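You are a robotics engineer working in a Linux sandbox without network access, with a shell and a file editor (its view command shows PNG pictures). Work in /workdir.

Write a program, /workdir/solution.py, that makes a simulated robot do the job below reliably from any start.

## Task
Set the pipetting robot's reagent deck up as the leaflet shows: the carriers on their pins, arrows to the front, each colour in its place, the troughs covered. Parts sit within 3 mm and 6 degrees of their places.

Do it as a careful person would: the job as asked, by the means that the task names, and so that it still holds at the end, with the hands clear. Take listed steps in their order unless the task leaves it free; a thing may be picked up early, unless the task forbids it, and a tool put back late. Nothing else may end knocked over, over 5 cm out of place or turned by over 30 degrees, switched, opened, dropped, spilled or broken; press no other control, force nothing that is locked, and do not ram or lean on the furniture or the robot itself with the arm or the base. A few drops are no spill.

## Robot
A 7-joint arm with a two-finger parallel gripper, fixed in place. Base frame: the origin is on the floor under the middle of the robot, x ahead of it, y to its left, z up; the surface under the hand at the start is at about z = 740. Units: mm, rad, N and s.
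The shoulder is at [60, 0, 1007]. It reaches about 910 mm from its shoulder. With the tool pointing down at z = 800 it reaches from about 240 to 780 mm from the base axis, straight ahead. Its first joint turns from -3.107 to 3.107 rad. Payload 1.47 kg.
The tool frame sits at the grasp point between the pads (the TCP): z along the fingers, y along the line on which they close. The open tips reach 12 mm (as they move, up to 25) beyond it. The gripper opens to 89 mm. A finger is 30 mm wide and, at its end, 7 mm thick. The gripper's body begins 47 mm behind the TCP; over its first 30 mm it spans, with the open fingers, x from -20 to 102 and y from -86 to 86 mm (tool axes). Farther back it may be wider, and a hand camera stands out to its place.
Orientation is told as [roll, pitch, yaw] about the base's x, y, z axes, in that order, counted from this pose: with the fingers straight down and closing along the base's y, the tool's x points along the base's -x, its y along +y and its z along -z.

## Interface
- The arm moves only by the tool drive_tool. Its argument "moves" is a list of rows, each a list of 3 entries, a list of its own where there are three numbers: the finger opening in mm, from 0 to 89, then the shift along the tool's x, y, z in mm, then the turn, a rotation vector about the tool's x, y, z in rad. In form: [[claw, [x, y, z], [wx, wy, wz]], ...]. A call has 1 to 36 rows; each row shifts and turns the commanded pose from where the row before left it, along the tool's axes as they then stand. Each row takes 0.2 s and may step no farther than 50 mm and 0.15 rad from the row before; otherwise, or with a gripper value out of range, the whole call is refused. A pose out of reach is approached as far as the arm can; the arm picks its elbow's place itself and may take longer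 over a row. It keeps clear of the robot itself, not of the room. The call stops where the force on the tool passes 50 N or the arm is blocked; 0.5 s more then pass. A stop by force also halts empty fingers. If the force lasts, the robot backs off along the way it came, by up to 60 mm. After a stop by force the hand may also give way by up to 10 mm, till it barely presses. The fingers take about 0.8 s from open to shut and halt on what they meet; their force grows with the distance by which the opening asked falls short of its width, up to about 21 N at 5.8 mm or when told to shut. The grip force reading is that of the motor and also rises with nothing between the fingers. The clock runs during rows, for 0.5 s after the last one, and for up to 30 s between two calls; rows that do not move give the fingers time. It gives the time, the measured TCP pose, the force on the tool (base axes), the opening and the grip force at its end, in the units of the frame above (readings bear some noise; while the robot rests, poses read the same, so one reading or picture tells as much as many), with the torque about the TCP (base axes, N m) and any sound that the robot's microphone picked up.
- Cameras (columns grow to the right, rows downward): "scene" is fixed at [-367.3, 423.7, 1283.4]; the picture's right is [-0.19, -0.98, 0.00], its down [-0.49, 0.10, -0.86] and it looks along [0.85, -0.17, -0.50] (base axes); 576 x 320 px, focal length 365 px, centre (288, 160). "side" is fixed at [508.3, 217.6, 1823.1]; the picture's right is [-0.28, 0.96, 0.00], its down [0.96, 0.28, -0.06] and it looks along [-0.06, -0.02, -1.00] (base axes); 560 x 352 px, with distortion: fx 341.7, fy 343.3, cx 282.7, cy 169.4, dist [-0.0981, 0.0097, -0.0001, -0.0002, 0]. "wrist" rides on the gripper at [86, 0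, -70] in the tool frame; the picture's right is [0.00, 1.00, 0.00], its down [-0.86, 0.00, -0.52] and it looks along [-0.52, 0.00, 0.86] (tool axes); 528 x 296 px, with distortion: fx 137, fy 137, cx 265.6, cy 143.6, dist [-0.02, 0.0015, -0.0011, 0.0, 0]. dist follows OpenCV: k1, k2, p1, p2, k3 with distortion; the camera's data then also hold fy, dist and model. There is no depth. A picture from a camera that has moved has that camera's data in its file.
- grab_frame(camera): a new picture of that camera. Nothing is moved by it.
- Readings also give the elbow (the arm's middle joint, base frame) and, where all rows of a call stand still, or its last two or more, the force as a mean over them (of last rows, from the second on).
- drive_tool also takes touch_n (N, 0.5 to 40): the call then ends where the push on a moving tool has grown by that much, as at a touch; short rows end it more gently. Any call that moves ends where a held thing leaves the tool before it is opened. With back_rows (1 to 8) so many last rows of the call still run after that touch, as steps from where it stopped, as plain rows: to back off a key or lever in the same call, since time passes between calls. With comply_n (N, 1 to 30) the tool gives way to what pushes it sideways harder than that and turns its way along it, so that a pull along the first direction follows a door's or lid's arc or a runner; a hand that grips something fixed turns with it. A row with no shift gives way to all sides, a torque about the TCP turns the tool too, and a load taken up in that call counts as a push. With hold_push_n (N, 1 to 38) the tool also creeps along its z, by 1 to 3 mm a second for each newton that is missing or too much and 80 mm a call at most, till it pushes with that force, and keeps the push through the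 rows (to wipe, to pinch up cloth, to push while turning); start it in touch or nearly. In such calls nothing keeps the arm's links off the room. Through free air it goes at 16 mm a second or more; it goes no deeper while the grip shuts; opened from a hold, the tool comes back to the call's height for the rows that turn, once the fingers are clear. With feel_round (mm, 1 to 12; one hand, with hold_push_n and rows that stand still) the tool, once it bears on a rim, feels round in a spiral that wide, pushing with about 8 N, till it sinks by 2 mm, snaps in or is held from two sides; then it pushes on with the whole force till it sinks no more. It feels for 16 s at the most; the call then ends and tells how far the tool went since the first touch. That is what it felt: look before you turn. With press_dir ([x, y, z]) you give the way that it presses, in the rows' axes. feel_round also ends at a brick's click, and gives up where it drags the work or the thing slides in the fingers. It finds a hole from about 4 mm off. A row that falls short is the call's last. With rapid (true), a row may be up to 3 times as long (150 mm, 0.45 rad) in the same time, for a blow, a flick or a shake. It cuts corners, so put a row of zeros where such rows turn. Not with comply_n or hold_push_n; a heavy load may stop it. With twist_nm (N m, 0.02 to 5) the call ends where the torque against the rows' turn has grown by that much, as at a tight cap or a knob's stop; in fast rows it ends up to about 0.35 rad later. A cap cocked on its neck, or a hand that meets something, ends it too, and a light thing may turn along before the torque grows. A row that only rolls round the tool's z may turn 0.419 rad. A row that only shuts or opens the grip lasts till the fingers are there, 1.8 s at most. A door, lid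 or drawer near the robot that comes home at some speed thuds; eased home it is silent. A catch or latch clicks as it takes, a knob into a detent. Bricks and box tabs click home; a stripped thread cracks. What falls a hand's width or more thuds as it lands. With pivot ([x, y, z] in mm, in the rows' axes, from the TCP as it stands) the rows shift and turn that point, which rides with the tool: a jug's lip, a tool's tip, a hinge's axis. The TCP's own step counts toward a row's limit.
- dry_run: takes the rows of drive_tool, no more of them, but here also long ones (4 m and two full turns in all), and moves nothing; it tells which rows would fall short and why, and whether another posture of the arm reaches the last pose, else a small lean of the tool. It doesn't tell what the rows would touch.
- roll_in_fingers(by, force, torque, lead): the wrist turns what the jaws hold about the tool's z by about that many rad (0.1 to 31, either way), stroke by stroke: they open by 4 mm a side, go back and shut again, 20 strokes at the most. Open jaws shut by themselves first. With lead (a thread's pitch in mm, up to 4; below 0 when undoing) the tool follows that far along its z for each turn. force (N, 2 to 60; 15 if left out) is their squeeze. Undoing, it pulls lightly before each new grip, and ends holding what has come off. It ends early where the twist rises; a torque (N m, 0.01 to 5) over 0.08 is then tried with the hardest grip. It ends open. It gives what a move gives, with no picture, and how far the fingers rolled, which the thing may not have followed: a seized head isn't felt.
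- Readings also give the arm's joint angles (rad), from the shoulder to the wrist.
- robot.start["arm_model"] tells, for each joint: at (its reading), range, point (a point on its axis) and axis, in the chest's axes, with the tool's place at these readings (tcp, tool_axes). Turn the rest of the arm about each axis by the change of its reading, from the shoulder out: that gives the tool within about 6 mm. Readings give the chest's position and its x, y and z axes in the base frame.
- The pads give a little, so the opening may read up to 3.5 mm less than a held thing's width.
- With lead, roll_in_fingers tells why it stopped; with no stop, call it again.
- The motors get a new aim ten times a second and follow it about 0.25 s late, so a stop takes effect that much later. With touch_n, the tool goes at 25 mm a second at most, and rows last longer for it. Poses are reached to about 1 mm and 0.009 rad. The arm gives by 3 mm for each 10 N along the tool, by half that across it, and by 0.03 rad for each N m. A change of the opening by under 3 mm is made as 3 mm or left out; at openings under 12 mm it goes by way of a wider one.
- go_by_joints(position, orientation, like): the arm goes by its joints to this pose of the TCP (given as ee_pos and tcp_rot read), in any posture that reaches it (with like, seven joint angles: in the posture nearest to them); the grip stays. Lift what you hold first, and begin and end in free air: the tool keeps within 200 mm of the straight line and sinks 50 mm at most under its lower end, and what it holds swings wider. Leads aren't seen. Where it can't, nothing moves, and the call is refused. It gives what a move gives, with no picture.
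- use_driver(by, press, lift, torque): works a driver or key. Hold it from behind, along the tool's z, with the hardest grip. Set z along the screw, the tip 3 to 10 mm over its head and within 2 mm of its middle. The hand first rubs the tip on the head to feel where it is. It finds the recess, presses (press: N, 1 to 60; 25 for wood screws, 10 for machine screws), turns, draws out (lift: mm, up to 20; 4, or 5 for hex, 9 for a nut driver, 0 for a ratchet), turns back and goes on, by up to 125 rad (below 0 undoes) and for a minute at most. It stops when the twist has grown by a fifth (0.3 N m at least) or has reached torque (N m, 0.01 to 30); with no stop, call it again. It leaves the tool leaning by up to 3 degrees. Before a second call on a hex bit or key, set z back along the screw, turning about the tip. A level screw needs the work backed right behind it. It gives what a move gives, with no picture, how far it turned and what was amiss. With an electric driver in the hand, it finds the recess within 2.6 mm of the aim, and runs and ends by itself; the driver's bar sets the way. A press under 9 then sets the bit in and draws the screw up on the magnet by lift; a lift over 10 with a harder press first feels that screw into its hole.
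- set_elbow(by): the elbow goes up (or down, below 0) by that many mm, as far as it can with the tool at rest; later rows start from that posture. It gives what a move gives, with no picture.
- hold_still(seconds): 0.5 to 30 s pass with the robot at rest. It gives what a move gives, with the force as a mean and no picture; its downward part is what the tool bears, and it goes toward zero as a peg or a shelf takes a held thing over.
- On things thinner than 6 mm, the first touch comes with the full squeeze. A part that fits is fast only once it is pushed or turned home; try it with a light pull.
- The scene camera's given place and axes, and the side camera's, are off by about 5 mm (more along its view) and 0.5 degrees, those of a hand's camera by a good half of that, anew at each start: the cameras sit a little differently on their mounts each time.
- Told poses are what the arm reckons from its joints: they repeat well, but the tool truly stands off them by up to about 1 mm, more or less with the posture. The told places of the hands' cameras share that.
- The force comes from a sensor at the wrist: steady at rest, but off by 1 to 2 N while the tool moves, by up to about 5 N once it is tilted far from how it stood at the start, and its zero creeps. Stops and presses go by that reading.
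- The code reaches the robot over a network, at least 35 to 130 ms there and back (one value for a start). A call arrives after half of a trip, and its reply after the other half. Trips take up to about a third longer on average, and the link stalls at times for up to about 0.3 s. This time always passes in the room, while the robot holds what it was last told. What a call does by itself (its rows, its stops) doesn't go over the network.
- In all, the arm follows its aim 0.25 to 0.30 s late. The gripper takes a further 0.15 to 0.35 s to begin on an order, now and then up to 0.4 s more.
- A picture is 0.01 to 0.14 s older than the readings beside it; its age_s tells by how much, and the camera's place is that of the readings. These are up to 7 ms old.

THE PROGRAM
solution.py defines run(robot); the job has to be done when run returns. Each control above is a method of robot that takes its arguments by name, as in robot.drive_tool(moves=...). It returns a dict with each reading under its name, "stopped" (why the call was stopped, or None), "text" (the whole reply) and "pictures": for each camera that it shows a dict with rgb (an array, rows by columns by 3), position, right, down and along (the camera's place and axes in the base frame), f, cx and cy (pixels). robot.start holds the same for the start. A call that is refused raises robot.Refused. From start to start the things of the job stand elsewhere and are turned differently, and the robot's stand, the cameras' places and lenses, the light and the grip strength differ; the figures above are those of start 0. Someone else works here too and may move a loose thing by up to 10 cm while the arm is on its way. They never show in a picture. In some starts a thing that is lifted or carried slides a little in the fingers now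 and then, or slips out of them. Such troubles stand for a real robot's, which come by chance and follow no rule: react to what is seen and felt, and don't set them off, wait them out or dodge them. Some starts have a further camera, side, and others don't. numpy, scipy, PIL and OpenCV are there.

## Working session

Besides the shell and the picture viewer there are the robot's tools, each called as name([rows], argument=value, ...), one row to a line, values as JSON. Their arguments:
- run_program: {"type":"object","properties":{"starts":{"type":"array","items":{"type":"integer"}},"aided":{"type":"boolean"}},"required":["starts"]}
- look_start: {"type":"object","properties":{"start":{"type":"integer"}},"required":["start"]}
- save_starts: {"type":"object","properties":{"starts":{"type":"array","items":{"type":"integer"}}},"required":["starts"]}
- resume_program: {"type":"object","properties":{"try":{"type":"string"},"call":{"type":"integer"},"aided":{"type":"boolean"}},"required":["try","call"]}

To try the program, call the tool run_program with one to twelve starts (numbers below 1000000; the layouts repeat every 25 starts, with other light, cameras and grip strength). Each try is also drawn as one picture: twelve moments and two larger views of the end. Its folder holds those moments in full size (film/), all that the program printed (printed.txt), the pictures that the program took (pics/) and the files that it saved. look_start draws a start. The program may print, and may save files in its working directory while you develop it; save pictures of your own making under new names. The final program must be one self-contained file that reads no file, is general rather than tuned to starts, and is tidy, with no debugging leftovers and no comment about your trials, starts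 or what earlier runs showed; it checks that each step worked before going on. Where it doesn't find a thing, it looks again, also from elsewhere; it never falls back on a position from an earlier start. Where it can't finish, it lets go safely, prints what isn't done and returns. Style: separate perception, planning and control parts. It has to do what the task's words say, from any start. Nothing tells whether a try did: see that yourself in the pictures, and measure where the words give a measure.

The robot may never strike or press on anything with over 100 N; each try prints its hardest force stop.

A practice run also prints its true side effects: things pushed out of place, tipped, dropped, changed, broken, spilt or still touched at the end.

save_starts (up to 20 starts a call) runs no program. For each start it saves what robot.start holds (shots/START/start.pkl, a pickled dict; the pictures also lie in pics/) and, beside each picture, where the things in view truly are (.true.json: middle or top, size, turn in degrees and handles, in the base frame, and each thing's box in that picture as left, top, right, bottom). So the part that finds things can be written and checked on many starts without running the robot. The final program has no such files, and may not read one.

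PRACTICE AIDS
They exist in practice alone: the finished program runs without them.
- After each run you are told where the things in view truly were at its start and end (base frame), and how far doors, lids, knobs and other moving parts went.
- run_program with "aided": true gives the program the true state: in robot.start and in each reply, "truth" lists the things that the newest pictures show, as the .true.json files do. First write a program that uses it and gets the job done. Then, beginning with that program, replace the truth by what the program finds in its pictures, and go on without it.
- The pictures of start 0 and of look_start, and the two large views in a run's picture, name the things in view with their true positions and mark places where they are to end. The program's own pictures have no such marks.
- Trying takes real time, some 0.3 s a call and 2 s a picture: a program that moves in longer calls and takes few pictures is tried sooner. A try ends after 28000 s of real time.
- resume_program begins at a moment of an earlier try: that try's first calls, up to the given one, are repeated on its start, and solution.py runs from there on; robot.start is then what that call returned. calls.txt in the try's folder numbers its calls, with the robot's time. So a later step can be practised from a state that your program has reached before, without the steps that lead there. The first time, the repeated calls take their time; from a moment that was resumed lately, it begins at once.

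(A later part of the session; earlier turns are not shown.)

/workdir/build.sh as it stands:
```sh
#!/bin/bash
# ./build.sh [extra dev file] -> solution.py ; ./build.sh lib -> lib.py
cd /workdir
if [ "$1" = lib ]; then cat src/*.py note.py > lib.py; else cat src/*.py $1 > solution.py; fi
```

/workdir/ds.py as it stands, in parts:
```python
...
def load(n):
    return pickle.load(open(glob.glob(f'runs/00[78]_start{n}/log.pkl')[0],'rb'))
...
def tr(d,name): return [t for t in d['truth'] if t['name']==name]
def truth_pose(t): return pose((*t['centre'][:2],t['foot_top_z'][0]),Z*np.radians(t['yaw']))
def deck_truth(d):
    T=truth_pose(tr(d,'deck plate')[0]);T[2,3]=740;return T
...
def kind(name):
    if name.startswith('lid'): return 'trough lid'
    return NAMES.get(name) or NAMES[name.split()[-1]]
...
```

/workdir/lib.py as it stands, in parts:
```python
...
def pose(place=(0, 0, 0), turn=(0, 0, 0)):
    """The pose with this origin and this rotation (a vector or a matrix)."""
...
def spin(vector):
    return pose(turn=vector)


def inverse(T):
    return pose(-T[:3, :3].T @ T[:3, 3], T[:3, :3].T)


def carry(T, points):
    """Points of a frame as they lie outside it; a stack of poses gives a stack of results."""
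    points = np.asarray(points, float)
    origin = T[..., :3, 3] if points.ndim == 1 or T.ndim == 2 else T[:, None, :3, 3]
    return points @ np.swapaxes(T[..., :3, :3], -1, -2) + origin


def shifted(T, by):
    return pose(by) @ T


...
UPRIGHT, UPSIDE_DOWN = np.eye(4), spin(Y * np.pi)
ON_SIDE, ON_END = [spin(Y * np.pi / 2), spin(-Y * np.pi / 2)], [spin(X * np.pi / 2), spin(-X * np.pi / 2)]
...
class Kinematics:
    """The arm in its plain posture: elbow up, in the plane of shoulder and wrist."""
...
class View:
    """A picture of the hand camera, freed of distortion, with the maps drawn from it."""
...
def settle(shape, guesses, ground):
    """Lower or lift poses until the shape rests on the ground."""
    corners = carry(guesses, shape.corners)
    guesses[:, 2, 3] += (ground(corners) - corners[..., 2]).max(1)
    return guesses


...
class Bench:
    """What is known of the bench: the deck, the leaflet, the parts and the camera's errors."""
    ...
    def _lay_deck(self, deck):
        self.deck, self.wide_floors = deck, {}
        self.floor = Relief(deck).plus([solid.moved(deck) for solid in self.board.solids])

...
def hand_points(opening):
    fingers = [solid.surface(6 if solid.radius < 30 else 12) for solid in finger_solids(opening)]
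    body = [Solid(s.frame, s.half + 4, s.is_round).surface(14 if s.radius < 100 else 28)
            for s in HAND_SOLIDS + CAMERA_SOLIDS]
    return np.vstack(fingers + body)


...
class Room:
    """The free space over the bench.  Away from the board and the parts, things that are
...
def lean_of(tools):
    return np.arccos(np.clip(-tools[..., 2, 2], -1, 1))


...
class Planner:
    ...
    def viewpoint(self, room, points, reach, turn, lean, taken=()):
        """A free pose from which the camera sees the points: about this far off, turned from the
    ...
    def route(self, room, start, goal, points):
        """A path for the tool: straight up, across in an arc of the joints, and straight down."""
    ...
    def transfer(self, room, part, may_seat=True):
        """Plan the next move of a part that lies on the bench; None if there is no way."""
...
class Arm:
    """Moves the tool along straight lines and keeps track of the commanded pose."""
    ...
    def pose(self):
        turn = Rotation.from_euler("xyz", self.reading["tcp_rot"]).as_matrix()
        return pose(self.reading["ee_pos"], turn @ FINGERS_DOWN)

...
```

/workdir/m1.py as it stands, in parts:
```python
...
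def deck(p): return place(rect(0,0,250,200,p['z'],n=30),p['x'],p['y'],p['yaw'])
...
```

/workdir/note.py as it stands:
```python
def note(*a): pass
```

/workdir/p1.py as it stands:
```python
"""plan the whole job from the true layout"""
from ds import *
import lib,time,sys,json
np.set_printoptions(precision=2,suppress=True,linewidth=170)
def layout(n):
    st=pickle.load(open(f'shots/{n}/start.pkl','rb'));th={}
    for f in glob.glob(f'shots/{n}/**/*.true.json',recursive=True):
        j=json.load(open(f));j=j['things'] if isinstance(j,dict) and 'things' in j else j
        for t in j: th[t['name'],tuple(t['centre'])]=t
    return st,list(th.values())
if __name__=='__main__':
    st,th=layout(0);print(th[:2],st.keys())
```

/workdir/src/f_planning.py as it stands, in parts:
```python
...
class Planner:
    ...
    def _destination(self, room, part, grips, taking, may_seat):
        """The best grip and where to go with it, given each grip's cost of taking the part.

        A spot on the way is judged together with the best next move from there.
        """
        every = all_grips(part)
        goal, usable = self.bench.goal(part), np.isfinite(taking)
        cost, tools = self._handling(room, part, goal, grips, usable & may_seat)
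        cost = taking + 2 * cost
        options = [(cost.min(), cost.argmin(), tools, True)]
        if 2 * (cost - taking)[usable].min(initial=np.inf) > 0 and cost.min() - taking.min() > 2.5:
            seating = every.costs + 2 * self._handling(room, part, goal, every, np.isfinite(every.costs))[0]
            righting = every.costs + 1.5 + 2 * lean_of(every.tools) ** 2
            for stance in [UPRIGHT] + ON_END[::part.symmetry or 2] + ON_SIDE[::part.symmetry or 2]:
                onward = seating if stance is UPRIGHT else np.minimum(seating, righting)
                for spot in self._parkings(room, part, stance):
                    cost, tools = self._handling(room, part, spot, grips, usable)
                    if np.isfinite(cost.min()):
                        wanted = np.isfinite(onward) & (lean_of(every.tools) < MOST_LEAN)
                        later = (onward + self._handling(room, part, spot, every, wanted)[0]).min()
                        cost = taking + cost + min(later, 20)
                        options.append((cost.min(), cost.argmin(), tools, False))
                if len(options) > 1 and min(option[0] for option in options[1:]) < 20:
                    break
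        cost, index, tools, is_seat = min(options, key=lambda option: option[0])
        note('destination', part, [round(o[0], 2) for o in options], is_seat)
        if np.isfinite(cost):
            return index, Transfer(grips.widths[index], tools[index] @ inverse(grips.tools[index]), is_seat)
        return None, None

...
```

```bash
cd /workdir && export OMP_NUM_THREADS=1 OPENBLAS_NUM_THREADS=1 && ./build.sh lib && python p1.py && cat tab.py && python tab.py | head -120
```

```text
[{'name': 'deck plate', 'centre': [421.0, 251.0, 761.0], 'size': [250.0, 200.0, 27.0], 'yaw': -45.0, 'tilt': 0, 'foot_top_z': [748.0, 775.0], 'box': [238, 147, 353, 218]}, {'name': 'trough carrier', 'centre': [163.0, 509.0, 758.0], 'size': [40.0, 174.0, 20.0], 'yaw': -45.0, 'tilt': 0, 'foot_top_z': [748.0, 768.0], 'box': [156, 237, 235, 295]}] dict_keys(['stopped', 'text', 'time_s', 'ee_pos', 'tcp_rot', 'force', 'wrist_torque', 'gripper_width', 'finger_force', 'joint angles', 'elbow', 'chest position', 'chest axes', 'pictures', 'arm_model'])
import json,glob,numpy as np,pickle
for s in range(25):
    T={}
    things=[]
    for f in glob.glob(f'shots/{s}/pics/*.true.json'):
        for t in json.load(open(f))['things']:
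            k=(t['name'],tuple(t['centre']))
            if k not in T: T[k]=t
    d=pickle.load(open(f'shots/{s}/start.pkl','rb'))
    dp=[t for t in T.values() if t['name']=='deck plate'][0]
    a=np.radians(dp['yaw']);R=np.array([[np.cos(a),-np.sin(a)],[np.sin(a),np.cos(a)]])
    c=np.array(dp['centre'][:2])
    loc=lambda p:np.round((np.array(p[:2])-c)@R).astype(int).tolist()
    print(f'== {s} deck',dp['centre'],dp['yaw'],'robot@',loc([60,0]),'ee',d['ee_pos'],d['tcp_rot'],list(d['pictures']), 'chest',d['chest position'])
    o=[]
    for t in sorted(T.values(),key=lambda t:t['name']):
        if t['name'] in('deck plate','teal lab t-shirt'):continue
        o.append(f"{t['name'].split()[-1] if 'carrier' not in t['name'] else t['name'][:4]+'C'}{loc(t['centre'])}z{t['foot_top_z'][0]:.0f} y{(t['yaw']-dp['yaw']+180)%360-180:.0f}"+(f" TILT{t['tilt']}" if t['tilt'] else ''))
    print('   ','; '.join(o))
== 0 deck [421.0, 251.0, 761.0] -45.0 robot@ [-78, -433] ee [262.4, 407.8, 1091.1] [0.0, 0.0, 0.0] ['scene', 'wrist', 'side'] chest [-0.1, 0.1, 1006.9]
    board[0, -16]z740 y0; vial[387, 1]z748 y13; vial[272, 224]z740 y-3; vial[59, -140]z748 y108; vial[418, 81]z740 y-143; rack[358, 83]z748 y165; trough[173, 57]z748 y-90; trough[235, 69]z748 y0; tip C[-198, 0]z748 y0; trouC[-365, 0]z748 y0; lid[388, -74]z748 y173; lid[180, -40]z748 y85; cup[339, 168]z740 y-107; vialC[-263, 1]z748 y0
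== 1 deck [475.0, 380.0, 761.0] -90.0 robot@ [380, -415] ee [417.8, 159.2, 1059.1] [0.0, -0.002, 0.002] ['scene', 'wrist', 'side'] chest [0.2, -0.1, 1007.0]
    board[0, -15]z740 y0; peg[540, -66]z746 y0; vial[174, -139]z748 y53; vial[107, -178]z740 y84; vial[439, -20]z736 y-93 TILT89; vial[359, -161]z740 y-106; rack[282, 222]z740 y73; trough[188, 56]z748 y-103; trough[292, 69]z748 y78; tip C[-198, 0]z748 y0; trouC[-381, -17]z748 y177; lid[380, 167]z740 y-78; lid[242, -58]z748 y-56; cup[275, -171]z740 y-38; vialC[-287, 0]z748 y0
== 2 deck [421.0, 322.0, 761.0] -45.0 robot@ [-28, -483] ee [451.2, 252.9, 1074.6] [-0.002, 0.0, 0.005] ['scene', 'wrist', 'side'] chest [-0.0, 0.1, 1007.0]
    board[0, -16]z740 y0; leaflet[35, 286]z740 y-2; vial[240, -72]z748 y140; vial[88, -161]z740 y121; vial[400, 1]z748 y98; vial[302, -145]z748 y-177; rack[337, 140]z740 y46 TILT9; trough[163, 87]z748 y-24; trough[235, 69]z748 y0; tip C[-198, 0]z748 y0; trouC[-389, 48]z748 y-11; lid[175, -23]z748 y0; lid[244, -5]z748 y-67; cup[325, 59]z748 y-13; vialC[-280, 4]z748 y14
== 3 deck [409.0, 384.0, 761.0] -46.0 robot@ [34, -518] ee [461.7, 32.3, 1052.0] [-0.001, 0.0, -0.002] ['scene', 'wrist', 'side'] chest [-0.1, 0.0, 1007.0]
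    peg[544, -90]z746 y1; peg[543, -42]z746 y1; vial[46, -140]z748 y134; vial[297, 183]z740 y-171; vial[220, -34]z748 y-26; vial[106, -126]z748 y-42; rack[400, -61]z748 y175; trough[176, 70]z748 y0; trough[236, 70]z748 y0; tip C[-198, 1]z748 y0; trouC[-364, 1]z748 y0; lid[410, 21]z748 y28; lid[394, 97]z748 y75; cup[276, 3]z748 y6; vialC[-286, 1]z748 y0
== 4 deck [456.0, 286.0, 761.0] -45.0 robot@ [-78, -482] ee [409.9, 205.1, 1082.6] [0.002, 0.0, 0.002] ['scene', 'wrist', 'side'] chest [0.0, -0.0, 1007.0]
    board[-1, -15]z740 y0; leaflet[1, 257]z740 y-2; vial[266, 240]z740 y-68; vial[249, 11]z748 y52; vial[90, -173]z740 y115; vial[249, 156]z740 y-113; rack[325, 70]z748 y0; trough[163, 88]z748 y-173; trough[235, 71]z748 y0; tip C[-198, 0]z748 y0; trouC[-381, 4]z748 y167; lid[293, -11]z748 y3; lid[267, -163]z739 y-173 TILT13; cup[391, -134]z748 y110; vialC[-287, 0]z748 y0
== 5 deck [375.0, 380.0, 761.0] -90.0 robot@ [380, -315] ee [457.8, 69.7, 987.6] [0.0, 0.0, 0.0] ['scene', 'wrist', 'side'] chest [-0.2, 0.0, 1007.1]
    peg[540, -66]z746 y0; peg[540, -114]z746 y0; vial[159, -17]z748 y119; vial[17, -163]z740 y-97; vial[380, 14]z748 y-131; vial[219, -180]z740 y-160; rack[287, 187]z740 y-49; trough[177, 85]z748 y6; trough[235, 70]z748 y0; tip C[-198, 0]z748 y0; trouC[-365, 0]z748 y0; lid[406, 76]z748 y-14; lid[357, -60]z748 y173; cup[299, -35]z748 y-66; vialC[-287, 0]z748 y0
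== 6 deck [425.0, 330.0, 761.0] -90.0 robot@ [330, -365] ee [437.3, 306.6, 1007.5] [0.0, 0.0, 0.0] ['scene', 'wrist', 'side'] chest [0.0, 0.1, 1007.1]
    board[0, -15]z740 y0; leaflet[9, 269]z740 y5; vial[356, -129]z748 y34; vial[214, 128]z740 y-19; vial[377, -81]z748 y-118; vial[393, -174]z740 y29; rack[285, 278]z740 y7; trough[175, 70]z748 y0; trough[287, 75]z748 y93; tip C[-212, 34]z748 y-172; trouC[-365, 0]z748 y0; lid[408, 44]z748 y-40; lid[174, -162]z740 y-90 TILT3; cup[193, -66]z748 y66; vialC[-287, 0]z748 y0
== 7 deck [425.0, -70.0, 761.0] -90.0 robot@ [-70, -365] ee [399.9, 67.4, 1057.2] [0.0, 0.0, 0.0] ['scene', 'wrist', 'side'] chest [0.0, -0.0, 1006.9]
    board[0, -15]z740 y0; leaflet[29, 245]z740 y0; vial[256, 5]z748 y62; vial[419, 5]z740 y-25; vial[223, -173]z740 y-125; vial[302, 109]z748 y-8; rack[424, 76]z740 y156 TILT11; trough[175, 70]z748 y0; trough[243, 81]z748 y-112; tip C[-198, 0]z748 y0; trouC[-365, 0]z748 y0; lid[110, -145]z748 y110; lid[300, 234]z740 y141; cup[404, -53]z748 y96; vialC[-287, 0]z748 y0
== 8 deck [385.0, 357.0, 761.0] -45.0 robot@ [23, -482] ee [197.8, 433.5, 1002.4] [0.0, 0.0, 0.0] ['scene', 'wrist', 'side'] chest [-0.2, 0.0, 1007.0]
    board[1, -15]z740 y0; leaflet[-22, 282]z740 y-3; vial[98, -161]z740 y-113; vial[305, -59]z748 y170; vial[264, 163]z740 y-124; vial[421, -86]z740 y132; rack[376, 44]z748 y88; trough[175, 71]z748 y0; trough[235, 70]z748 y0; tip C[-203, 32]z748 y173; trouC[-365, 0]z748 y0; lid[358, 161]z740 y77; lid[299, 95]z748 y-129; cup[301, 238]z740 y57; vialC[-287, 0]z748 y0
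== 9 deck [491.0, 251.0, 761.0] -45.0 robot@ [-127, -482] ee [443.4, 132.2, 1019.5] [0.0, 0.0, 0.002] ['scene', 'wrist', 'side'] chest [-0.2, 0.2, 1007.0]
    board[1, -15]z740 y0; leaflet[-6, 274]z740 y3; vial[407, -103]z748 y112; vial[289, 149]z740 y-126; vial[356, -136]z748 y54; vial[242, -148]z748 y-95; rack[298, 81]z748 y-63; trough[175, 71]z748 y0; trough[235, 70]z748 y0; tip C[-210, 36]z748 y-8; trouC[-371, 27]z748 y-7; lid[170, -163]z737 y98 TILT44; lid[303, -59]z748 y100; cup[387, 40]z748 y-71; vialC[-286, 1]z748 y0
== 10 deck [385.0, 286.0, 761.0] -45.0 robot@ [-28, -432] ee [265.6, 419.5, 1021.7] [0.0, 0.0, 0.0] ['scene', 'wrist', 'side'] chest [-0.1, 0.1, 1007.1]
    board[0, -14]z740 y0; leaflet[-19, 286]z740 y-3; vial[392, -79]z748 y22; vial[371, -141]z748 y-46; vial[278, -15]z748 y-162; vial[326, -173]z740 y-14; rack[305, 195]z740 y-59; trough[157, 79]z748 y-6; trough[235, 71]z748 y0; tip C[-198, 0]z748 y0; trouC[-379, 18]z748 y-6; lid[398, 70]z748 y42; lid[178, -23]z748 y-105; cup[366, -13]z748 y-174; vialC[-287, 0]z748 y0
== 11 deck [456.0, 286.0, 761.0] -45.0 robot@ [-78, -482] ee [234.9, 306.7, 1090.7] [0.0, 0.0, 0.0] ['scene', 'wrist', 'side'] chest [0.1, 0.1, 1007.0]
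    board[-1, -15]z740 y0; vial[32, -128]z748 y-140; vial[373, -43]z748 y49; vial[375, 216]z740 y5; vial[347, 74]z748 y-65; rack[373, -136]z748 y30; trough[175, 70]z748 y0; trough[235, 71]z748 y0; tip C[-170, 25]z748 y3; trouC[-365, 0]z748 y0; lid[200, -59]z748 y-168; lid[265, -32]z748 y3; cup[286, -170]z739 y168 TILT15; vialC[-287, 0]z748 y0
== 12 deck [491.0, 322.0, 761.0] -45.0 robot@ [-77, -532] ee [444.3, -130.1, 997.8] [0.0, 0.0, 0.0] ['scene', 'wrist', 'side'] chest [0.1, -0.2, 1007.0]
    peg[541, -114]z746 y0; peg[541, -66]z746 y0; vial[400, 100]z748 y17; vial[140, -143]z748 y-121; vial[401, 29]z748 y88; vial[353, -179]z740 y158; rack[337, 144]z740 y39 TILT8; trough[176, 70]z748 y0; trough[258, 70]z748 y159; tip C[-198, 0]z748 y0; trouC[-390, 21]z748 y174; lid[5, -156]z739 y-180 TILT17; lid[322, -22]z748 y-121; cup[430, -55]z738 y35 TILT15; vialC[-286, 1]z748 y0
== 13 deck [425.0, -170.0, 761.0] -90.0 robot@ [-170, -365] ee [160.2, -410.4, 992.5] [0.0, 0.0, 0.0] ['scene', 'wrist', 'side'] chest [0.1, 0.0, 1006.9]
    peg[540, -114]z746 y0; peg[540, -66]z746 y0; vial[404, 76]z748 y-34; vial[93, -171]z740 y-84; vial[404, -114]z748 y58; vial[248, -178]z740 y58; rack[370, 175]z740 y154; trough[175, 70]z748 y0; trough[286, 72]z748 y179; tip C[-191, 39]z748 y2; trouC[-365, 0]z748 y0; lid[201, -23]z748 y68; lid[280, -7]z748 y-51; cup[379, -54]z748 y3; vialC[-287, 0]z748 y0
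== 14 deck [491.0, 180.0, 761.0] -45.0 robot@ [-177, -432] ee [441.0, -155.0, 1041.4] [0.002, 0.0, 0.0] ['scene', 'wrist', 'side'] chest [-0.0, 0.1, 1007.3]
    board[0, -14]z740 y0; vial[182, -81]z748 y32; vial[403, 24]z748 y-1; vial[343, -50]z748 y-175; vial[154, -181]z740 y-29; rack[284, 177]z740 y-96; trough[175, 71]z748 y0; trough[235, 71]z748 y0; tip C[-194, 28]z748 y167; trouC[-365, 0]z748 y0; lid[280, -24]z748 y-150; lid[66, -146]z748 y-116; cup[357, -94]z748 y-180; vialC[-286, 1]z748 y0
== 15 deck [456.0, 216.0, 761.0] -45.0 robot@ [-127, -433] ee [428.6, -174.1, 1052.5] [0.0, 0.0, -0.002] ['scene', 'wrist', 'side'] chest [-0.2, 0.1, 1007.0]
    peg[540, -115]z746 y0; vial[241, 220]z740 y1; vial[228, 167]z740 y-56; vial[29, -136]z748 y-161; vial[285, -177]z740 y-109; rack[407, -16]z748 y-67; trough[175, 69]z748 y0; trough[308, 86]z748 y77; tip C[-198, 0]z748 y0; trouC[-394, 49]z748 y-171; lid[400, 64]z748 y60; lid[309, 165]z740 y102; cup[292, -67]z748 y-66; vialC[-287, 0]z748 y0
== 16 deck [491.0, 251.0, 761.0] -45.0 robot@ [-127, -482] ee [427.0, -194.0, 1005.9] [0.0, 0.0, 0.0] ['scene', 'wrist', 'side'] chest [0.2, 0.1, 1007.1]
    peg[540, -113]z746 y0; vial[92, -174]z740 y-89; vial[375, 182]z740 y-34; vial[339, -148]z748 y43; vial[329, -69]z748 y15; rack[408, -22]z748 y93; trough[175, 71]z748 y0; trough[235, 70]z748 y0; tip C[-198, 0]z748 y0; trouC[-365, 0]z748 y0; lid[263, -27]z748 y-131; lid[420, -91]z738 y-43 TILT16; cup[430, 85]z738 y-72 TILT15; vialC[-286, 1]z748 y0
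== 17 deck [421.0, 392.0, 761.0] -45.0 robot@ [22, -532] ee [461.2, 38.1, 1071.9] [0.0, -0.002, 0.0] ['scene', 'wrist', 'side'] chest [-0.1, -0.1, 1007.0]
    peg[540, -114]z746 y0; peg[540, -66]z746 y0; vial[-89, -175]z740 y-110; vial[155, -86]z748 y-139; vial[236, -27]z748 y-54; vial[76, -158]z740 y-179; rack[296, 256]z740 y69; trough[175, 70]z748 y0; trough[279, 71]z748 y26; tip C[-198, 0]z748 y0; trouC[-444, 6]z740 y-7 TILT180; lid[351, 77]z748 y35; lid[368, -23]z748 y-132; cup[271, -170]z738 y-74 TILT15; vialC[-296, 44]z748 y170
== 18 deck [425.0, -170.0, 761.0] -90.0 robot@ [-170, -365] ee [399.6, -330.2, 1076.7] [0.0, 0.0, 0.002] ['scene', 'wrist', 'side'] chest [-0.1, 0.0, 1006.9]
    board[0, -15]z740 y0; leaflet[31, 254]z740 y-6; vial[142, -169]z740 y-78; vial[160, -9]z748 y9; vial[328, -147]z748 y125; vial[346, 64]z748 y-29; rack[368, 187]z740 y-177; trough[175, 70]z748 y0; trough[235, 70]z748 y0; tip C[-198, 0]z748 y0; trouC[-365, 0]z748 y0; lid[417, 62]z738 y-69 TILT16; lid[423, -45]z739 y-92 TILT13; cup[402, -141]z748 y-162; vialC[-287, 0]z748 y0
== 19 deck [421.0, 322.0, 761.0] -45.0 robot@ [-28, -483] ee [450.9, 286.5, 1015.4] [-0.004, 0.0, 0.0] ['scene', 'wrist', 'side'] chest [-0.1, -0.0, 1007.0]
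    board[0, -16]z740 y0; leaflet[21, 271]z740 y-9; vial[295, 81]z748 y-126; vial[252, 18]z748 y2; vial[287, 11]z748 y-64; vial[406, -85]z748 y-79; rack[384, 76]z748 y-137; trough[175, 81]z748 y-105; trough[235, 69]z748 y0; tip C[-198, 0]z748 y0; trouC[-365, 0]z748 y0; lid[197, -57]z748 y29; lid[332, 179]z740 y-132; cup[313, -173]z738 y-145 TILT14; vialC[-287, 0]z748 y0
== 20 deck [491.0, 180.0, 761.0] -45.0 robot@ [-177, -432] ee [368.7, 386.6, 1098.0] [-0.002, -0.002, 0.0] ['scene', 'wrist', 'side'] chest [-0.0, -0.1, 1007.1]
    leaflet[21, 261]z740 y-2; vial[74, -175]z740 y122; vial[374, -22]z748 y-141; vial[367, -128]z748 y-46; vial[420, -100]z740 y9; rack[352, 109]z748 y-5; trough[175, 71]z748 y0; trough[235, 71]z748 y0; tip C[-198, 0]z748 y0; trouC[-365, 0]z748 y0; lid[150, -157]z738 y-50 TILT17; lid[265, -49]z748 y57; cup[175, -40]z748 y41; vialC[-287, 0]z748 y0
== 21 deck [425.0, -120.0, 761.0] -90.0 robot@ [-120, -365] ee [359.4, -291.4, 1091.7] [0.0, -0.001, 0.0] ['scene', 'wrist', 'side'] chest [0.0, 0.2, 1007.1]
    board[0, -15]z740 y0; vial[217, -16]z748 y-25; vial[358, -159]z740 y119; vial[439, -21]z738 y-90 TILT89; vial[119, -173]z740 y-72; rack[383, 91]z748 y6; trough[175, 70]z748 y0; trough[235, 70]z748 y0; tip C[-198, 0]z748 y0; trouC[-392, 38]z748 y-154; lid[265, -55]z748 y165; lid[300, 138]z737 y-110 TILT35; cup[361, -27]z748 y-75; vialC[-287, 0]z748 y0
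== 22 deck [425.0, -70.0, 761.0] -90.0 robot@ [-70, -365] ee [454.8, -88.6, 1011.2] [0.0, -0.002, 0.002] ['scene', 'wrist', 'side'] chest [0.2, 0.2, 1007.1]
    board[0, -15]z740 y0; leaflet[15, 261]z740 y-3; vial[365, -102]z748 y164; vial[116, -174]z740 y47; vial[272, -142]z748 y80; vial[75, -173]z740 y-151; rack[298, 215]z740 y-58; trough[175, 70]z748 y0; trough[312, 78]z748 y6; tip C[-198, 0]z748 y0; trouC[-365, 0]z748 y0; lid[396, 27]z748 y-89; lid[260, -46]z748 y59; cup[400, 106]z748 y-161; vialC[-287, 0]z748 y0
== 23 deck [425.0, 230.0, 761.0] -90.0 robot@ [230, -365] ee [477.8, 86.7, 998.8] [0.0, 0.0, 0.0] ['scene', 'wrist', 'side'] chest [-0.0, -0.0, 1006.9]
    board[0, -15]z740 y0; leaflet[12, 266]z740 y9; vial[282, -175]z740 y56; vial[-106, -180]z740 y-177; vial[403, -144]z748 y-20; vial[98, -175]z740 y124; rack[286, 261]z740 y127; trough[153, 65]z748 y-176; trough[235, 70]z748 y0; tip C[-198, 0]z748 y0; trouC[-406, 46]z748 y-178; lid[408, -48]z748 y-29; lid[235, -23]z748 y0; cup[161, -168]z737 y55 TILT16; vialC[-287, 0]z748 y0
== 24 deck [456.0, 216.0, 761.0] -45.0 robot@ [-127, -433] ee [255.1, 428.9, 1049.8] [0.0, 0.0, 0.0] ['scene', 'wrist', 'side'] chest [-0.1, -0.0, 1007.1]
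    board[0, -16]z740 y0; vial[259, -76]z748 y15; vial[274, 69]z748 y22; vial[375, 117]z748 y35; vial[332, 54]z748 y53; rack[419, 69]z740 y-87 TILT15; trough[175, 69]z748 y0; trough[226, 61]z748 y21; tip C[-198, 0]z748 y0; trouC[-382, -13]z748 y27; lid[175, -23]z748 y0; lid[122, -146]z748 y-127; cup[359, -119]z748 y0; vialC[-287, 0]z748 y0
```

```bash
cd /workdir && cat > p1.py <<'EOF'
"""plan the whole job from the true layout"""
from ds import *
import lib,time,sys,json
np.set_printoptions(precision=2,suppress=True,linewidth=170)
def layout(n):
    st=pickle.load(open(f'shots/{n}/start.pkl','rb'));th={}
    for f in glob.glob(f'shots/{n}/**/*.true.json',recursive=True):
        j=json.load(open(f));j=j['things'] if isinstance(j,dict) and 'things' in j else j
        for t in j: th[t['name'],tuple(t['centre'])]=t
    return st,list(th.values())
def true_bench(n,rng=None):
    st,th=layout(n);b=Bench();d=dict(truth=th);b._lay_deck(deck_truth(d))
    b.leaflet=b.deck@pose((15,170,0))
    lf=tr(d,'leaflet') or [t for t in th if 'leaflet' in t['name']]
    if lf:
        T=pose((*lf[0]['centre'][:2],740),Z*np.radians(lf[0]['yaw']));b.leaflet=T@pose((0,-96,0))
    pool={}
    for t in th: pool.setdefault(t['name'],[]).append(t)
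    if rng is not None:
        for v in pool.values(): rng.shuffle(v)
    for p in b.parts:
        t=pool[kind(p.name)].pop(0);c=np.array(t['centre']);R=spin(Z*np.radians(t['yaw']))
        if t['tilt']>170: R=R@UPSIDE_DOWN
        elif t['tilt']>80: R=R@ON_SIDE[0]
        elif t['tilt']:
            x,y,_=carry(inverse(b.deck),c);out=min([(abs(x-410),X),(abs(y+150),-Y),(abs(y-120),Y)],key=lambda e:e[0])[1]
            R=spin(np.cross(Z,b.deck[:3,:3]@out)*np.radians(t['tilt']))@R
        T=shifted(R,c)@pose(-p.shape.middle);p.pose=settle(p.shape,T[None],b.floor)[0]
    return st,b
def camera_of(st):
    a=Arm(type('R',(),dict(start=st)));return inverse(a.pose)@View(st['pictures']['wrist'],a.pose,89).told
if __name__=='__main__':
    info={}
    lib.note=lambda k,*a: info.__setitem__(k,a)
    for n in map(int,sys.argv[1:]):
        st,b=true_bench(n);pl=Planner(Kinematics(st),b,camera_of(st));print('==',n)
        for p in b.parts:
            for k in range(4):
                t0=time.time();room=Room(b,p);t1=time.time();plan=pl.transfer(room,p);t2=time.time()
                if plan is None: print('  NO PLAN',p.name);break
                put=plan.target@plan.grip
                held=np.vstack([hand_points(plan.width),carry(inverse(plan.grip),p.shape.corners)])
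                r=pl.route(room,shifted(plan.pick,Z*60),shifted(put,Z*45),held);t3=time.time()
                v=pl.viewpoint(room,carry(p.pose,p.shape.corners),170,0,0);t4=time.time()
                _,_,tw,tk,gc=info['transfer']
                odd=not plan.is_seat or lean_of(plan.pick)>.01 or tk>.4 or r is None or v is None or tw
                if odd or len(sys.argv)==2:
                  print(f'  {p.name:24s} {"seat" if plan.is_seat else "PARK"} w{plan.width:.0f} lean {lean_of(plan.pick):.2f}->{lean_of(put):.2f} tw {tw} grip {plan.grip[:3,3]} take {tk:.2f} g {gc:.2f} {info["destination"][1][:4]} route {r and len(r)} view {v is not None} t {t1-t0:.1f} {t2-t1:.1f} {t3-t2:.1f} {t4-t3:.1f}')
                p.pose=plan.target
                if plan.is_seat: break
EOF
export OMP_NUM_THREADS=1 OPENBLAS_NUM_THREADS=1; python p1.py 22
```

```text
== 22
  trough carrier           seat w40 lean 0.00->0.00 tw 0.0 grip [ 0.    0.   26.12] take 0.03 g 0.25 [np.float64(0.28)] route 12 view True t 0.7 2.2 0.0 0.1
  vial carrier             seat w34 lean 0.00->0.00 tw 0.0 grip [ 0.    0.   26.65] take 0.00 g 0.25 [np.float64(0.25)] route 13 view True t 0.4 2.0 0.0 0.1
  tip carrier              seat w56 lean 0.00->0.00 tw 0.0 grip [ 0.    0.   23.85] take 0.00 g 0.25 [np.float64(0.31)] route 12 view True t 0.4 2.1 0.0 0.1
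  white trough             seat w28 lean 0.00->0.00 tw 0.0 grip [ 0.    0.   50.03] take 0.03 g 0.31 [np.float64(0.41)] route 12 view True t 0.4 1.7 0.0 0.1
  brown trough             seat w28 lean 0.00->0.00 tw 0.0 grip [ 0.    0.   50.03] take 0.01 g 0.31 [np.float64(0.38)] route 20 view True t 0.4 1.9 0.0 0.1
  lid of the white trough  seat w12 lean 0.00->0.00 tw 0.0 grip [ 0.   0.  41.2] take 0.09 g 0.63 [np.float64(0.78)] route 26 view True t 0.4 0.6 0.0 0.1
  lid of the brown trough  seat w12 lean 0.00->0.00 tw 0.0 grip [ 0.   0.  41.2] take 0.05 g 0.63 [np.float64(0.73)] route 15 view True t 0.3 0.5 0.0 0.1
  red vial                 seat w18 lean 0.00->0.00 tw 0.0 grip [ 0.    0.   51.25] take 0.00 g 0.27 [np.float64(0.33)] route 15 view True t 0.3 6.5 0.0 0.1
  yellow vial              seat w18 lean 0.00->0.00 tw 0.0 grip [ 0.    0.   51.25] take 0.03 g 0.27 [np.float64(0.37)] route 9 view True t 0.3 6.2 0.0 0.1
  green vial               seat w18 lean 0.00->0.00 tw 0.0 grip [ 0.    0.   51.25] take 0.00 g 0.27 [np.float64(0.33)] route 14 view True t 0.4 6.0 0.0 0.1
  blue vial                seat w18 lean 0.00->0.00 tw 0.0 grip [ 0.    0.   51.25] take 0.00 g 0.27 [np.float64(0.33)] route 11 view True t 0.3 6.2 0.0 0.1
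  used tip cup             seat w38 lean 0.00->0.00 tw 0.0 grip [ 0.   -0.   51.35] take 0.00 g 0.33 [np.float64(0.39)] route 14 view True t 0.4 5.7 0.0 0.1
  tip rack                 seat w58 lean 0.26->0.26 tw 0.0 grip [-13.4    0.    44.84] take 0.13 g 0.43 [np.float64(1.01)] route 18 view True t 0.3 1.8 0.0 0.1/workdir/lib.py:1159: RuntimeWarning: invalid value encountered in subtract
  if 2 * (cost - taking)[usable].min(initial=np.inf) > 0 and cost.min() - taking.min() > 2.5:
```

```bash
cd /workdir && export OMP_NUM_THREADS=1 OPENBLAS_NUM_THREADS=1; sed -i 's/\[round(o\[0\], 2) for o in options\]/[round(float(o[0]), 2) for o in options]/' src/f_planning.py; ./build.sh lib; (python -W ignore p1.py 0 1 2 3 4 5 6 7 8 9 10 11 > o1.txt 2>&1 &) ; timeout 570 python -W ignore -u p1.py 12 13 14 15 16 17 18 19 20 21 23 24 > o2.txt 2>&1; cat o1.txt o2.txt
```

```text
== 12
  lid of the white trough  seat w12 lean 0.30->0.00 tw 0.0 grip [ 0.   6.  36.2] take 0.07 g 0.54 [0.92] route 10 view True t 0.4 0.7 0.0 0.1
  red vial                 seat w18 lean 0.26->0.26 tw 0.0 grip [ -0.   -12.1   52.47] take 0.42 g 0.36 [0.97] route 21 view True t 0.3 5.8 0.0 0.1
  green vial               seat w18 lean 0.26->0.26 tw 0.0 grip [ 0.   -0.88 56.98] take 0.05 g 0.36 [0.57] route 16 view True t 0.3 6.3 0.0 0.1
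  used tip cup             seat w38 lean 0.09->0.26 tw 0.0 grip [ 0.   -0.28 51.21] take 0.01 g 0.36 [0.53] route 15 view True t 0.3 5.8 0.0 0.1
  tip rack                 seat w58 lean 0.45->0.52 tw 0.0 grip [-16.4   0.   46.4] take 0.26 g 0.52 [1.52] route 43 view True t 0.3 1.8 0.0 0.1
== 13
  red vial                 seat w18 lean 0.26->0.26 tw 0.0 grip [ 0.   -6.68 55.42] take 0.05 g 0.33 [0.55] route 17 view True t 0.4 7.1 0.0 0.1
  tip rack                 seat w44 lean 0.26->0.26 tw 0.0 grip [ 0.   -8.73 50.57] take 0.07 g 0.55 [0.82] route 18 view True t 0.4 1.7 0.0 0.1
== 14
  yellow vial              seat w18 lean 0.26->0.26 tw 0.0 grip [ 0.   -0.88 56.98] take 0.05 g 0.36 [0.57] route 16 view True t 0.3 5.9 0.0 0.1
  tip rack                 seat w58 lean 0.26->0.26 tw 0.0 grip [ 7.3  -0.   45.26] take 0.20 g 0.40 [1.05] route 21 view True t 0.3 1.6 0.0 0.1
== 15
  trough carrier           seat w40 lean 0.26->0.26 tw 0.0 grip [ 0.    5.15 29.21] take 0.11 g 0.33 [0.54] route 26 view True t 0.5 1.9 0.0 0.1
  lid of the white trough  seat w12 lean 0.26->0.26 tw 0.0 grip [ 0.   -6.51 40.81] take 0.22 g 0.74 [1.36] route 20 view True t 0.3 0.5 0.0 0.1
  lid of the brown trough  seat w12 lean 0.26->0.26 tw 0.0 grip [ 0.    6.51 40.81] take 0.13 g 0.74 [1.27] route 33 view True t 0.3 0.4 0.0 0.1
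  NO PLAN red vial
== 16
  lid of the brown trough  seat w12 lean 0.21->0.26 tw 0.0 grip [ 0.   -7.16 43.22] take 0.07 g 1.21 [1.68] route 20 view True t 0.3 0.6 0.0 0.1
  yellow vial              seat w18 lean 0.52->0.52 tw 0.0 grip [-0.    8.82 57.78] take 0.57 g 0.38 [1.4] route 29 view True t 0.3 5.0 0.0 0.1
  used tip cup             seat w38 lean 0.33->0.52 tw 0.0 grip [ 0.   -7.72 52.37] take 0.37 g 0.38 [1.21] route 19 view True t 0.3 5.2 0.0 0.1
== 17
  trough carrier           PARK w40 lean 0.52->1.05 tw 0.0 grip [ -0.   -27.51 -11.65] take 0.81 g 0.50 [inf, 7.34, 6.49, 4.83] route 20 view True t 0.6 11.8 0.0 0.1
  trough carrier           seat w40 lean 1.05->0.52 tw 0.0 grip [ 0.   -5.43 31.41] take 0.80 g 0.46 [1.69] route 18 view True t 0.3 3.1 0.0 0.1
  used tip cup             seat w38 lean 0.26->0.00 tw 0.0 grip [ 0.   -0.   51.35] take 0.05 g 0.33 [0.44] route 13 view True t 0.4 6.3 0.0 0.1
  NO PLAN tip rack
== 18
  lid of the white trough  seat w12 lean 0.28->0.52 tw 0.0 grip [ 0.    1.03 40.71] take 0.08 g 1.14 [1.96] route 20 view True t 0.4 0.6 0.0 0.1
  lid of the brown trough  seat w12 lean 0.04->0.26 tw 0.0 grip [ 0.    6.51 40.81] take 0.07 g 0.74 [1.21] route 25 view True t 0.4 0.7 0.0 0.1
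  tip rack                 seat w44 lean 0.26->0.26 tw 0.0 grip [ -0.   -21.21  46.91] take 0.42 g 0.44 [1.42] route 24 view True t 0.3 1.7 0.0 0.1
== 19
  lid of the brown trough  seat w26 lean 0.26->0.26 tw 0.0 grip [ 0.23  0.   40.55] take 0.05 g 1.21 [1.72] route 30 view True t 0.4 0.4 0.0 0.1
  used tip cup             seat w38 lean 0.24->0.00 tw 0.0 grip [ 0.   -0.   51.35] take 0.04 g 0.33 [0.44] route 14 view True t 0.3 5.0 0.0 0.1
== 20
  lid of the white trough  seat w12 lean 0.24->0.26 tw 0.0 grip [ 0.    6.51 40.81] take 0.07 g 0.74 [1.22] route 12 view True t 0.4 0.7 0.0 0.1
  tip rack                 seat w44 lean 0.26->0.26 tw 0.0 grip [ 0.   -8.73 50.57] take 0.16 g 0.55 [0.89] route 18 view True t 0.3 2.1 0.0 0.1
== 21
  trough carrier           seat w40 lean 0.26->0.26 tw 0.0 grip [ 0.    5.15 29.21] take 0.63 g 0.33 [1.06] route 29 view True t 0.6 2.1 0.0 0.1
  lid of the brown trough  seat w26 lean 0.37->0.26 tw 0.0 grip [11.82 -0.   37.45] take 2.01 g 1.21 [4.42] route 36 view True t 0.3 1.2 0.1 0.1
  green vial               PARK w18 lean 0.52->1.05 tw 0.0 grip [  0.   -22.87  50.63] take 1.86 g 0.77 [4.21, 3.83] route 39 view True t 0.3 6.9 0.1 0.1
== 23
  trough carrier           seat w40 lean 0.26->0.26 tw 0.0 grip [ 0.   11.34 29.15] take 0.41 g 0.35 [0.89] route 26 view True t 0.7 1.9 0.0 0.1
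  red vial                 seat w18 lean 0.26->0.26 tw 0.0 grip [ 0.    6.68 55.42] take 0.05 g 0.33 [0.55] route 13 view True t 0.5 8.2 0.0 0.1
```

```bash
cd /workdir && sleep 45; cat o1.txt; pgrep -af p1.py
```

```text
(no output)
```

```bash
cd /workdir && sleep 60; cat o1.txt; pgrep -af p1.py
```

```text
== 0
  yellow vial              seat w18 lean 0.26->0.26 tw 0.0 grip [ 0.   12.1  52.47] take 0.35 g 0.36 [0.9] route 30 view True t 0.3 5.8 0.0 0.1
  blue vial                seat w18 lean 0.26->0.26 tw 0.0 grip [ 0.   -0.88 56.98] take 0.09 g 0.36 [0.6] route 17 view True t 0.3 6.5 0.0 0.1
  used tip cup             seat w38 lean 0.26->0.26 tw 0.0 grip [ 0.   -0.28 51.21] take 0.05 g 0.36 [0.57] route 14 view True t 0.4 6.1 0.0 0.1
== 1
  trough carrier           PARK w40 lean 1.05->1.05 tw 0.5 grip [ 0.   49.43 31.61] take 3.07 g 0.82 [inf, 5.46, 6.93, 5.85] route 15 view True t 0.7 12.0 0.0 0.1
  vial carrier             seat w34 lean 0.52->0.52 tw 0.0 grip [ -0.   -29.27  34.71] take 0.68 g 0.69 [2.01] route 17 view True t 0.4 1.5 0.0 0.1
  green vial               PARK w18 lean 0.79->0.79 tw 0.0 grip [ 0.   22.06 52.56] take 2.08 g 1.00 [4.33, 3.89] route 21 view True t 0.3 5.8 0.0 0.1
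== 2
  tip rack                 seat w58 lean 0.18->0.26 tw 0.0 grip [ 7.3  -0.   45.26] take 0.03 g 0.40 [0.89] route 15 view True t 0.4 1.6 0.0 0.1
== 3
  yellow vial              seat w18 lean 0.26->0.26 tw 0.0 grip [ 0.   -0.88 56.98] take 0.05 g 0.36 [0.57] route 24 view True t 0.3 6.7 0.0 0.1
== 4
  lid of the brown trough  seat w12 lean 0.23->0.00 tw 0.0 grip [ 0.   6.  36.2] take 0.09 g 0.54 [0.94] route 16 view True t 0.4 0.6 0.0 0.1
  red vial                 seat w18 lean 0.79->0.79 tw 0.0 grip [  0.   -16.66  55.65] take 0.97 g 0.45 [2.37] route 26 view True t 0.3 5.0 0.0 0.1
  blue vial                seat w18 lean 0.26->0.26 tw 0.0 grip [ 0.   -0.88 56.98] take 0.08 g 0.36 [0.6] route 20 view True t 0.4 7.4 0.0 0.1
== 5
  trough carrier           seat w40 lean 0.79->0.79 tw 0.25 grip [ -0.   -38.72  30.34] take 1.02 g 0.55 [2.91] route 16 view True t 0.5 6.0 0.0 0.1
  vial carrier             seat w34 lean 0.26->0.26 tw 0.0 grip [ 0.   -5.28 29.71] take 0.26 g 0.33 [0.73] route 17 view True t 0.3 1.5 0.0 0.1
  lid of the white trough  seat w12 lean 0.26->0.26 tw 0.0 grip [ 0.   -6.51 40.81] take 0.08 g 0.74 [1.26] route 20 view True t 0.4 0.5 0.0 0.1
  blue vial                seat w18 lean 0.26->0.26 tw 0.0 grip [ 0.   12.1  52.47] take 0.06 g 0.36 [0.61] route 14 view True t 0.4 6.6 0.0 0.1
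== 6
  trough carrier           seat w40 lean 0.79->0.79 tw 0.0 grip [ -0.   -31.35  32.87] take 0.93 g 0.74 [2.86] route 17 view True t 0.6 1.6 0.0 0.1
  vial carrier             seat w34 lean 0.26->0.26 tw 0.0 grip [ 0.   -5.28 29.71] take 0.10 g 0.33 [0.55] route 14 view True t 0.4 2.0 0.0 0.1
  lid of the brown trough  seat w12 lean 0.05->0.00 tw 0.0 grip [ 0.   0.  41.2] take 0.04 g 0.63 [0.74] route 18 view True t 0.5 0.4 0.0 0.1
  blue vial                seat w18 lean 0.26->0.26 tw 0.0 grip [ 0.   12.1  52.47] take 0.06 g 0.36 [0.61] route 18 view True t 0.4 5.6 0.0 0.1
  tip rack                 seat w58 lean 0.00->0.00 tw 0.0 grip [-6.    0.   42.48] take 1.63 g 0.34 [2.3] route 39 view True t 0.3 1.6 0.1 0.1
== 7
  lid of the brown trough  seat w26 lean 0.26->0.26 tw 0.0 grip [-6.03  0.   39.  ] take 1.71 g 1.19 [4.02] route 35 view True t 0.3 0.4 0.0 0.1
  tip rack                 seat w44 lean 0.19->0.00 tw 0.0 grip [ 0.    6.   47.69] take 0.13 g 0.42 [0.62] route 31 view True t 0.3 2.4 0.0 0.1
== 8
  lid of the white trough  seat w12 lean 0.26->0.26 tw 0.0 grip [ 0.   -6.51 40.81] take 0.27 g 0.74 [1.42] route 29 view True t 0.4 0.5 0.0 0.1
  used tip cup             seat w38 lean 0.26->0.26 tw 0.0 grip [ 0.   -7.36 54.49] take 0.14 g 0.40 [0.7] route 23 view True t 0.3 6.5 0.0 0.1
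== 9
  lid of the white trough  seat w12 lean 0.77->0.00 tw 0.0 grip [ 0.   0.  36.2] take 2.04 g 0.39 [2.73] route 16 view True t 0.3 1.2 0.0 0.1
  yellow vial              seat w18 lean 0.26->0.26 tw 0.0 grip [ 0.   -0.88 56.98] take 0.10 g 0.36 [0.62] route 17 view True t 0.4 7.4 0.0 0.1
  used tip cup             seat w38 lean 0.26->0.26 tw 0.0 grip [ 0.   -0.28 51.21] take 0.05 g 0.36 [0.57] route 13 view True t 0.4 7.2 0.0 0.1
== 10
== 11
  tip carrier              seat w56 lean 0.00->0.00 tw 0.0 grip [ 0.    0.   23.85] take 0.50 g 0.25 [0.81] route 11 view True t 0.4 2.1 0.0 0.1
  green vial               seat w18 lean 0.52->0.52 tw 0.0 grip [ 0.   -6.32 53.45] take 0.44 g 0.31 [1.47] route 27 view True t 0.4 6.5 0.1 0.1
  used tip cup             seat w38 lean 0.26->0.00 tw 0.0 grip [ 0.   -0.   51.35] take 0.05 g 0.33 [0.44] route 13 view True t 0.5 7.3 0.0 0.1
```

```bash
cd /workdir && cat col.py && cat t9.py && ls runs | head -40 && ls runs/008_start117
```

```text
import pickle
def run(robot):
    arm=Arm(robot);K=Kinematics(robot.start);log=[]
    d=[t for t in robot.start['truth'] if t['name']=='deck plate'][0]
    D=pose((*d['centre'][:2],0),Z*np.radians(d['yaw']));fw=np.radians(d['yaw'])+np.pi/2
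    truth={}
    def snap(tag):
        r=robot.grab_frame(camera='wrist')
        for t in r['truth']: truth[(t['name'],tuple(t['centre']))]=t
        log.append(dict(tag=tag,pic=dict(r['pictures']['wrist']),T=arm.pose,w=arm.opening,j=arm.joints))
    p=arm.pose[:3,3]-K.shoulder;az=np.arctan2(p[1],p[0])
    T=tool_pose((60+400*np.cos(az),400*np.sin(az),1060),az)
    arm.follow([shifted(arm.aim,Z*(1060-arm.aim[2,3]))])
    arm.take_posture(T,K.solve([T])[0][0]);snap('high')
    pd=D[:3,3]-K.shoulder;side=np.sign(wrap(np.arctan2(pd[1],pd[0])-fw)) or 1
    for x,y,z,h,lean in [(0,0,900,0,0),(0,-10,850,0,.3),(0,0,860,-1.5*side,0),(0,0,860,1.5*side,0),(0,0,880,2.5*side,-.25),(-260,0,920,0,0),(-380,30,920,0,.3),(-340,0,920,1.4,.2),(-130,-90,920,0,0),(150,-100,920,0,0),(220,10,920,0,.15),(340,-90,920,0,0),(350,130,930,0,.35),(350,60,920,-1.4,.2)]:
        p=carry(D,(x,y,z))-K.shoulder;r=norm(p[:2])
        for rm in range(760,560,-20):
            q=p.copy();q[:2]*=np.clip(r,250,rm)/r
            T=tool_pose(q+K.shoulder,fw+h,lean);j,ok=K.solve([T])
            if ok[0] and j[0,3]>.9:break
        if not ok[0]: print('skip',x,y,h);continue
        path=[T]
        if abs(j[0,6]-arm.joints[6])>2:
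            q=(T[:3,3]+arm.aim[:3,3])/2;a=np.arctan2(q[1],q[0]-60)
            path=[tool_pose(q,a-(j[0,6]+arm.joints[6])/2),T]
        if not arm.follow(path): print('short',x,y,h,arm.reading['stopped'])
        snap((x,y,z,h,lean));log[-1]['dj']=arm.joints-j[0];log[-1]['err']=arm.pose[:3,3]-T[:3,3]
    if 0:
        for k in range(4):
            arm.follow([T]);print(arm.pose[:3,3]-T[:3,3],turn_between(T,arm.pose))
    pickle.dump(dict(log=log,truth=list(truth.values()),start={k:(dict(v) if k=='pictures' else v) for k,v in dict(robot.start).items()}),open('log.pkl','wb'))
from ds import *
import lib,time
np.set_printoptions(precision=2,suppress=True,linewidth=160)
lib.note=lambda *a:print('    ',*a)
for n in ALL:
    d=load(n);V=views_of(d);B=Bench();t=time.time()
    print(n,B.find_deck(V[:1]),B.calibrate(V[1:6]),B.find_leaflet(V[1:6]),round(time.time()-t,1))
    L=tr(d,'deck leaflet')[0];T0=truth_pose(L)@pose((0,-96.5,0))
    if B.leaflet is not None: e=inverse(T0)@B.leaflet;print('   leaflet',e[:3,3],np.degrees(turn_between(np.eye(4),e)))
cv2.imwrite('v/a.png',mosaic([overlay(v,[(B.sheet,T0)],1.2) for v in V[2:6]],2))
003_start1
004_start2
005_start22
006_start22
007_start101
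007_start105
007_start117
008_start100
008_start102
008_start104
008_start106
008_start107
008_start109
008_start111
008_start112
008_start115
008_start116
008_start121
008_start123ls: cannot access 'runs/008_start117': No such file or directory
```

```bash
cd /workdir && export OMP_NUM_THREADS=1 OPENBLAS_NUM_THREADS=1; cat > q1.py <<'EOF'
from p1 import *
for n in ALL:
    d=load(n);L=tr(d,'deck leaflet')[0];T0=inverse(deck_truth(d))@truth_pose(L)@pose((0,-96.5,0))
    print(n,T0[:2,3],np.degrees(np.arctan2(T0[1,0],T0[0,0])).round(0), 'right corner',carry(T0,(210,0,0))[:2],carry(T0,(210,193,0))[:2])
EOF
python q1.py
```

```text
100 [ 29.97 182.11] 1.0 right corner [239.94 185.78] [236.57 378.75]
101 [ -9.59 182.87] 5.0 right corner [199.61 201.17] [182.79 393.44]
102 [ 31.99 189.23] -2.0 right corner [241.86 181.9 ] [248.6  374.78]
104 [ -1.95 160.95] -2.0 right corner [207.92 153.62] [214.65 346.5 ]
105 [  9.05 161.63] 3.0 right corner [218.76 172.62] [208.66 365.36]
106 [ 17.41 172.87] 5.0 right corner [226.61 191.17] [209.79 383.44]
107 [ 29.  148.5] 0.0 right corner [239.  148.5] [239.  341.5]
109 [ -0.61 177.99] 3.0 right corner [209.11 188.98] [199.   381.72]
111 [ -3.7  145.39] 2.0 right corner [206.17 152.72] [199.43 345.6 ]
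112 [-27.36 191.34] -10.0 right corner [179.45 154.88] [212.96 344.95]
115 [-32.01 184.75] -6.0 right corner [176.84 162.8 ] [197.02 354.74]
116 [  5.2  190.36] 9.0 right corner [212.61 223.21] [182.42 413.83]
117 [ 16.98 188.5 ] 14.0 right corner [220.74 239.31] [174.05 426.57]
121 [  3.95 175.63] -3.0 right corner [213.66 164.64] [223.76 357.38]
123 [ 27.1  170.69] 9.0 right corner [234.51 203.54] [204.32 394.16]
```

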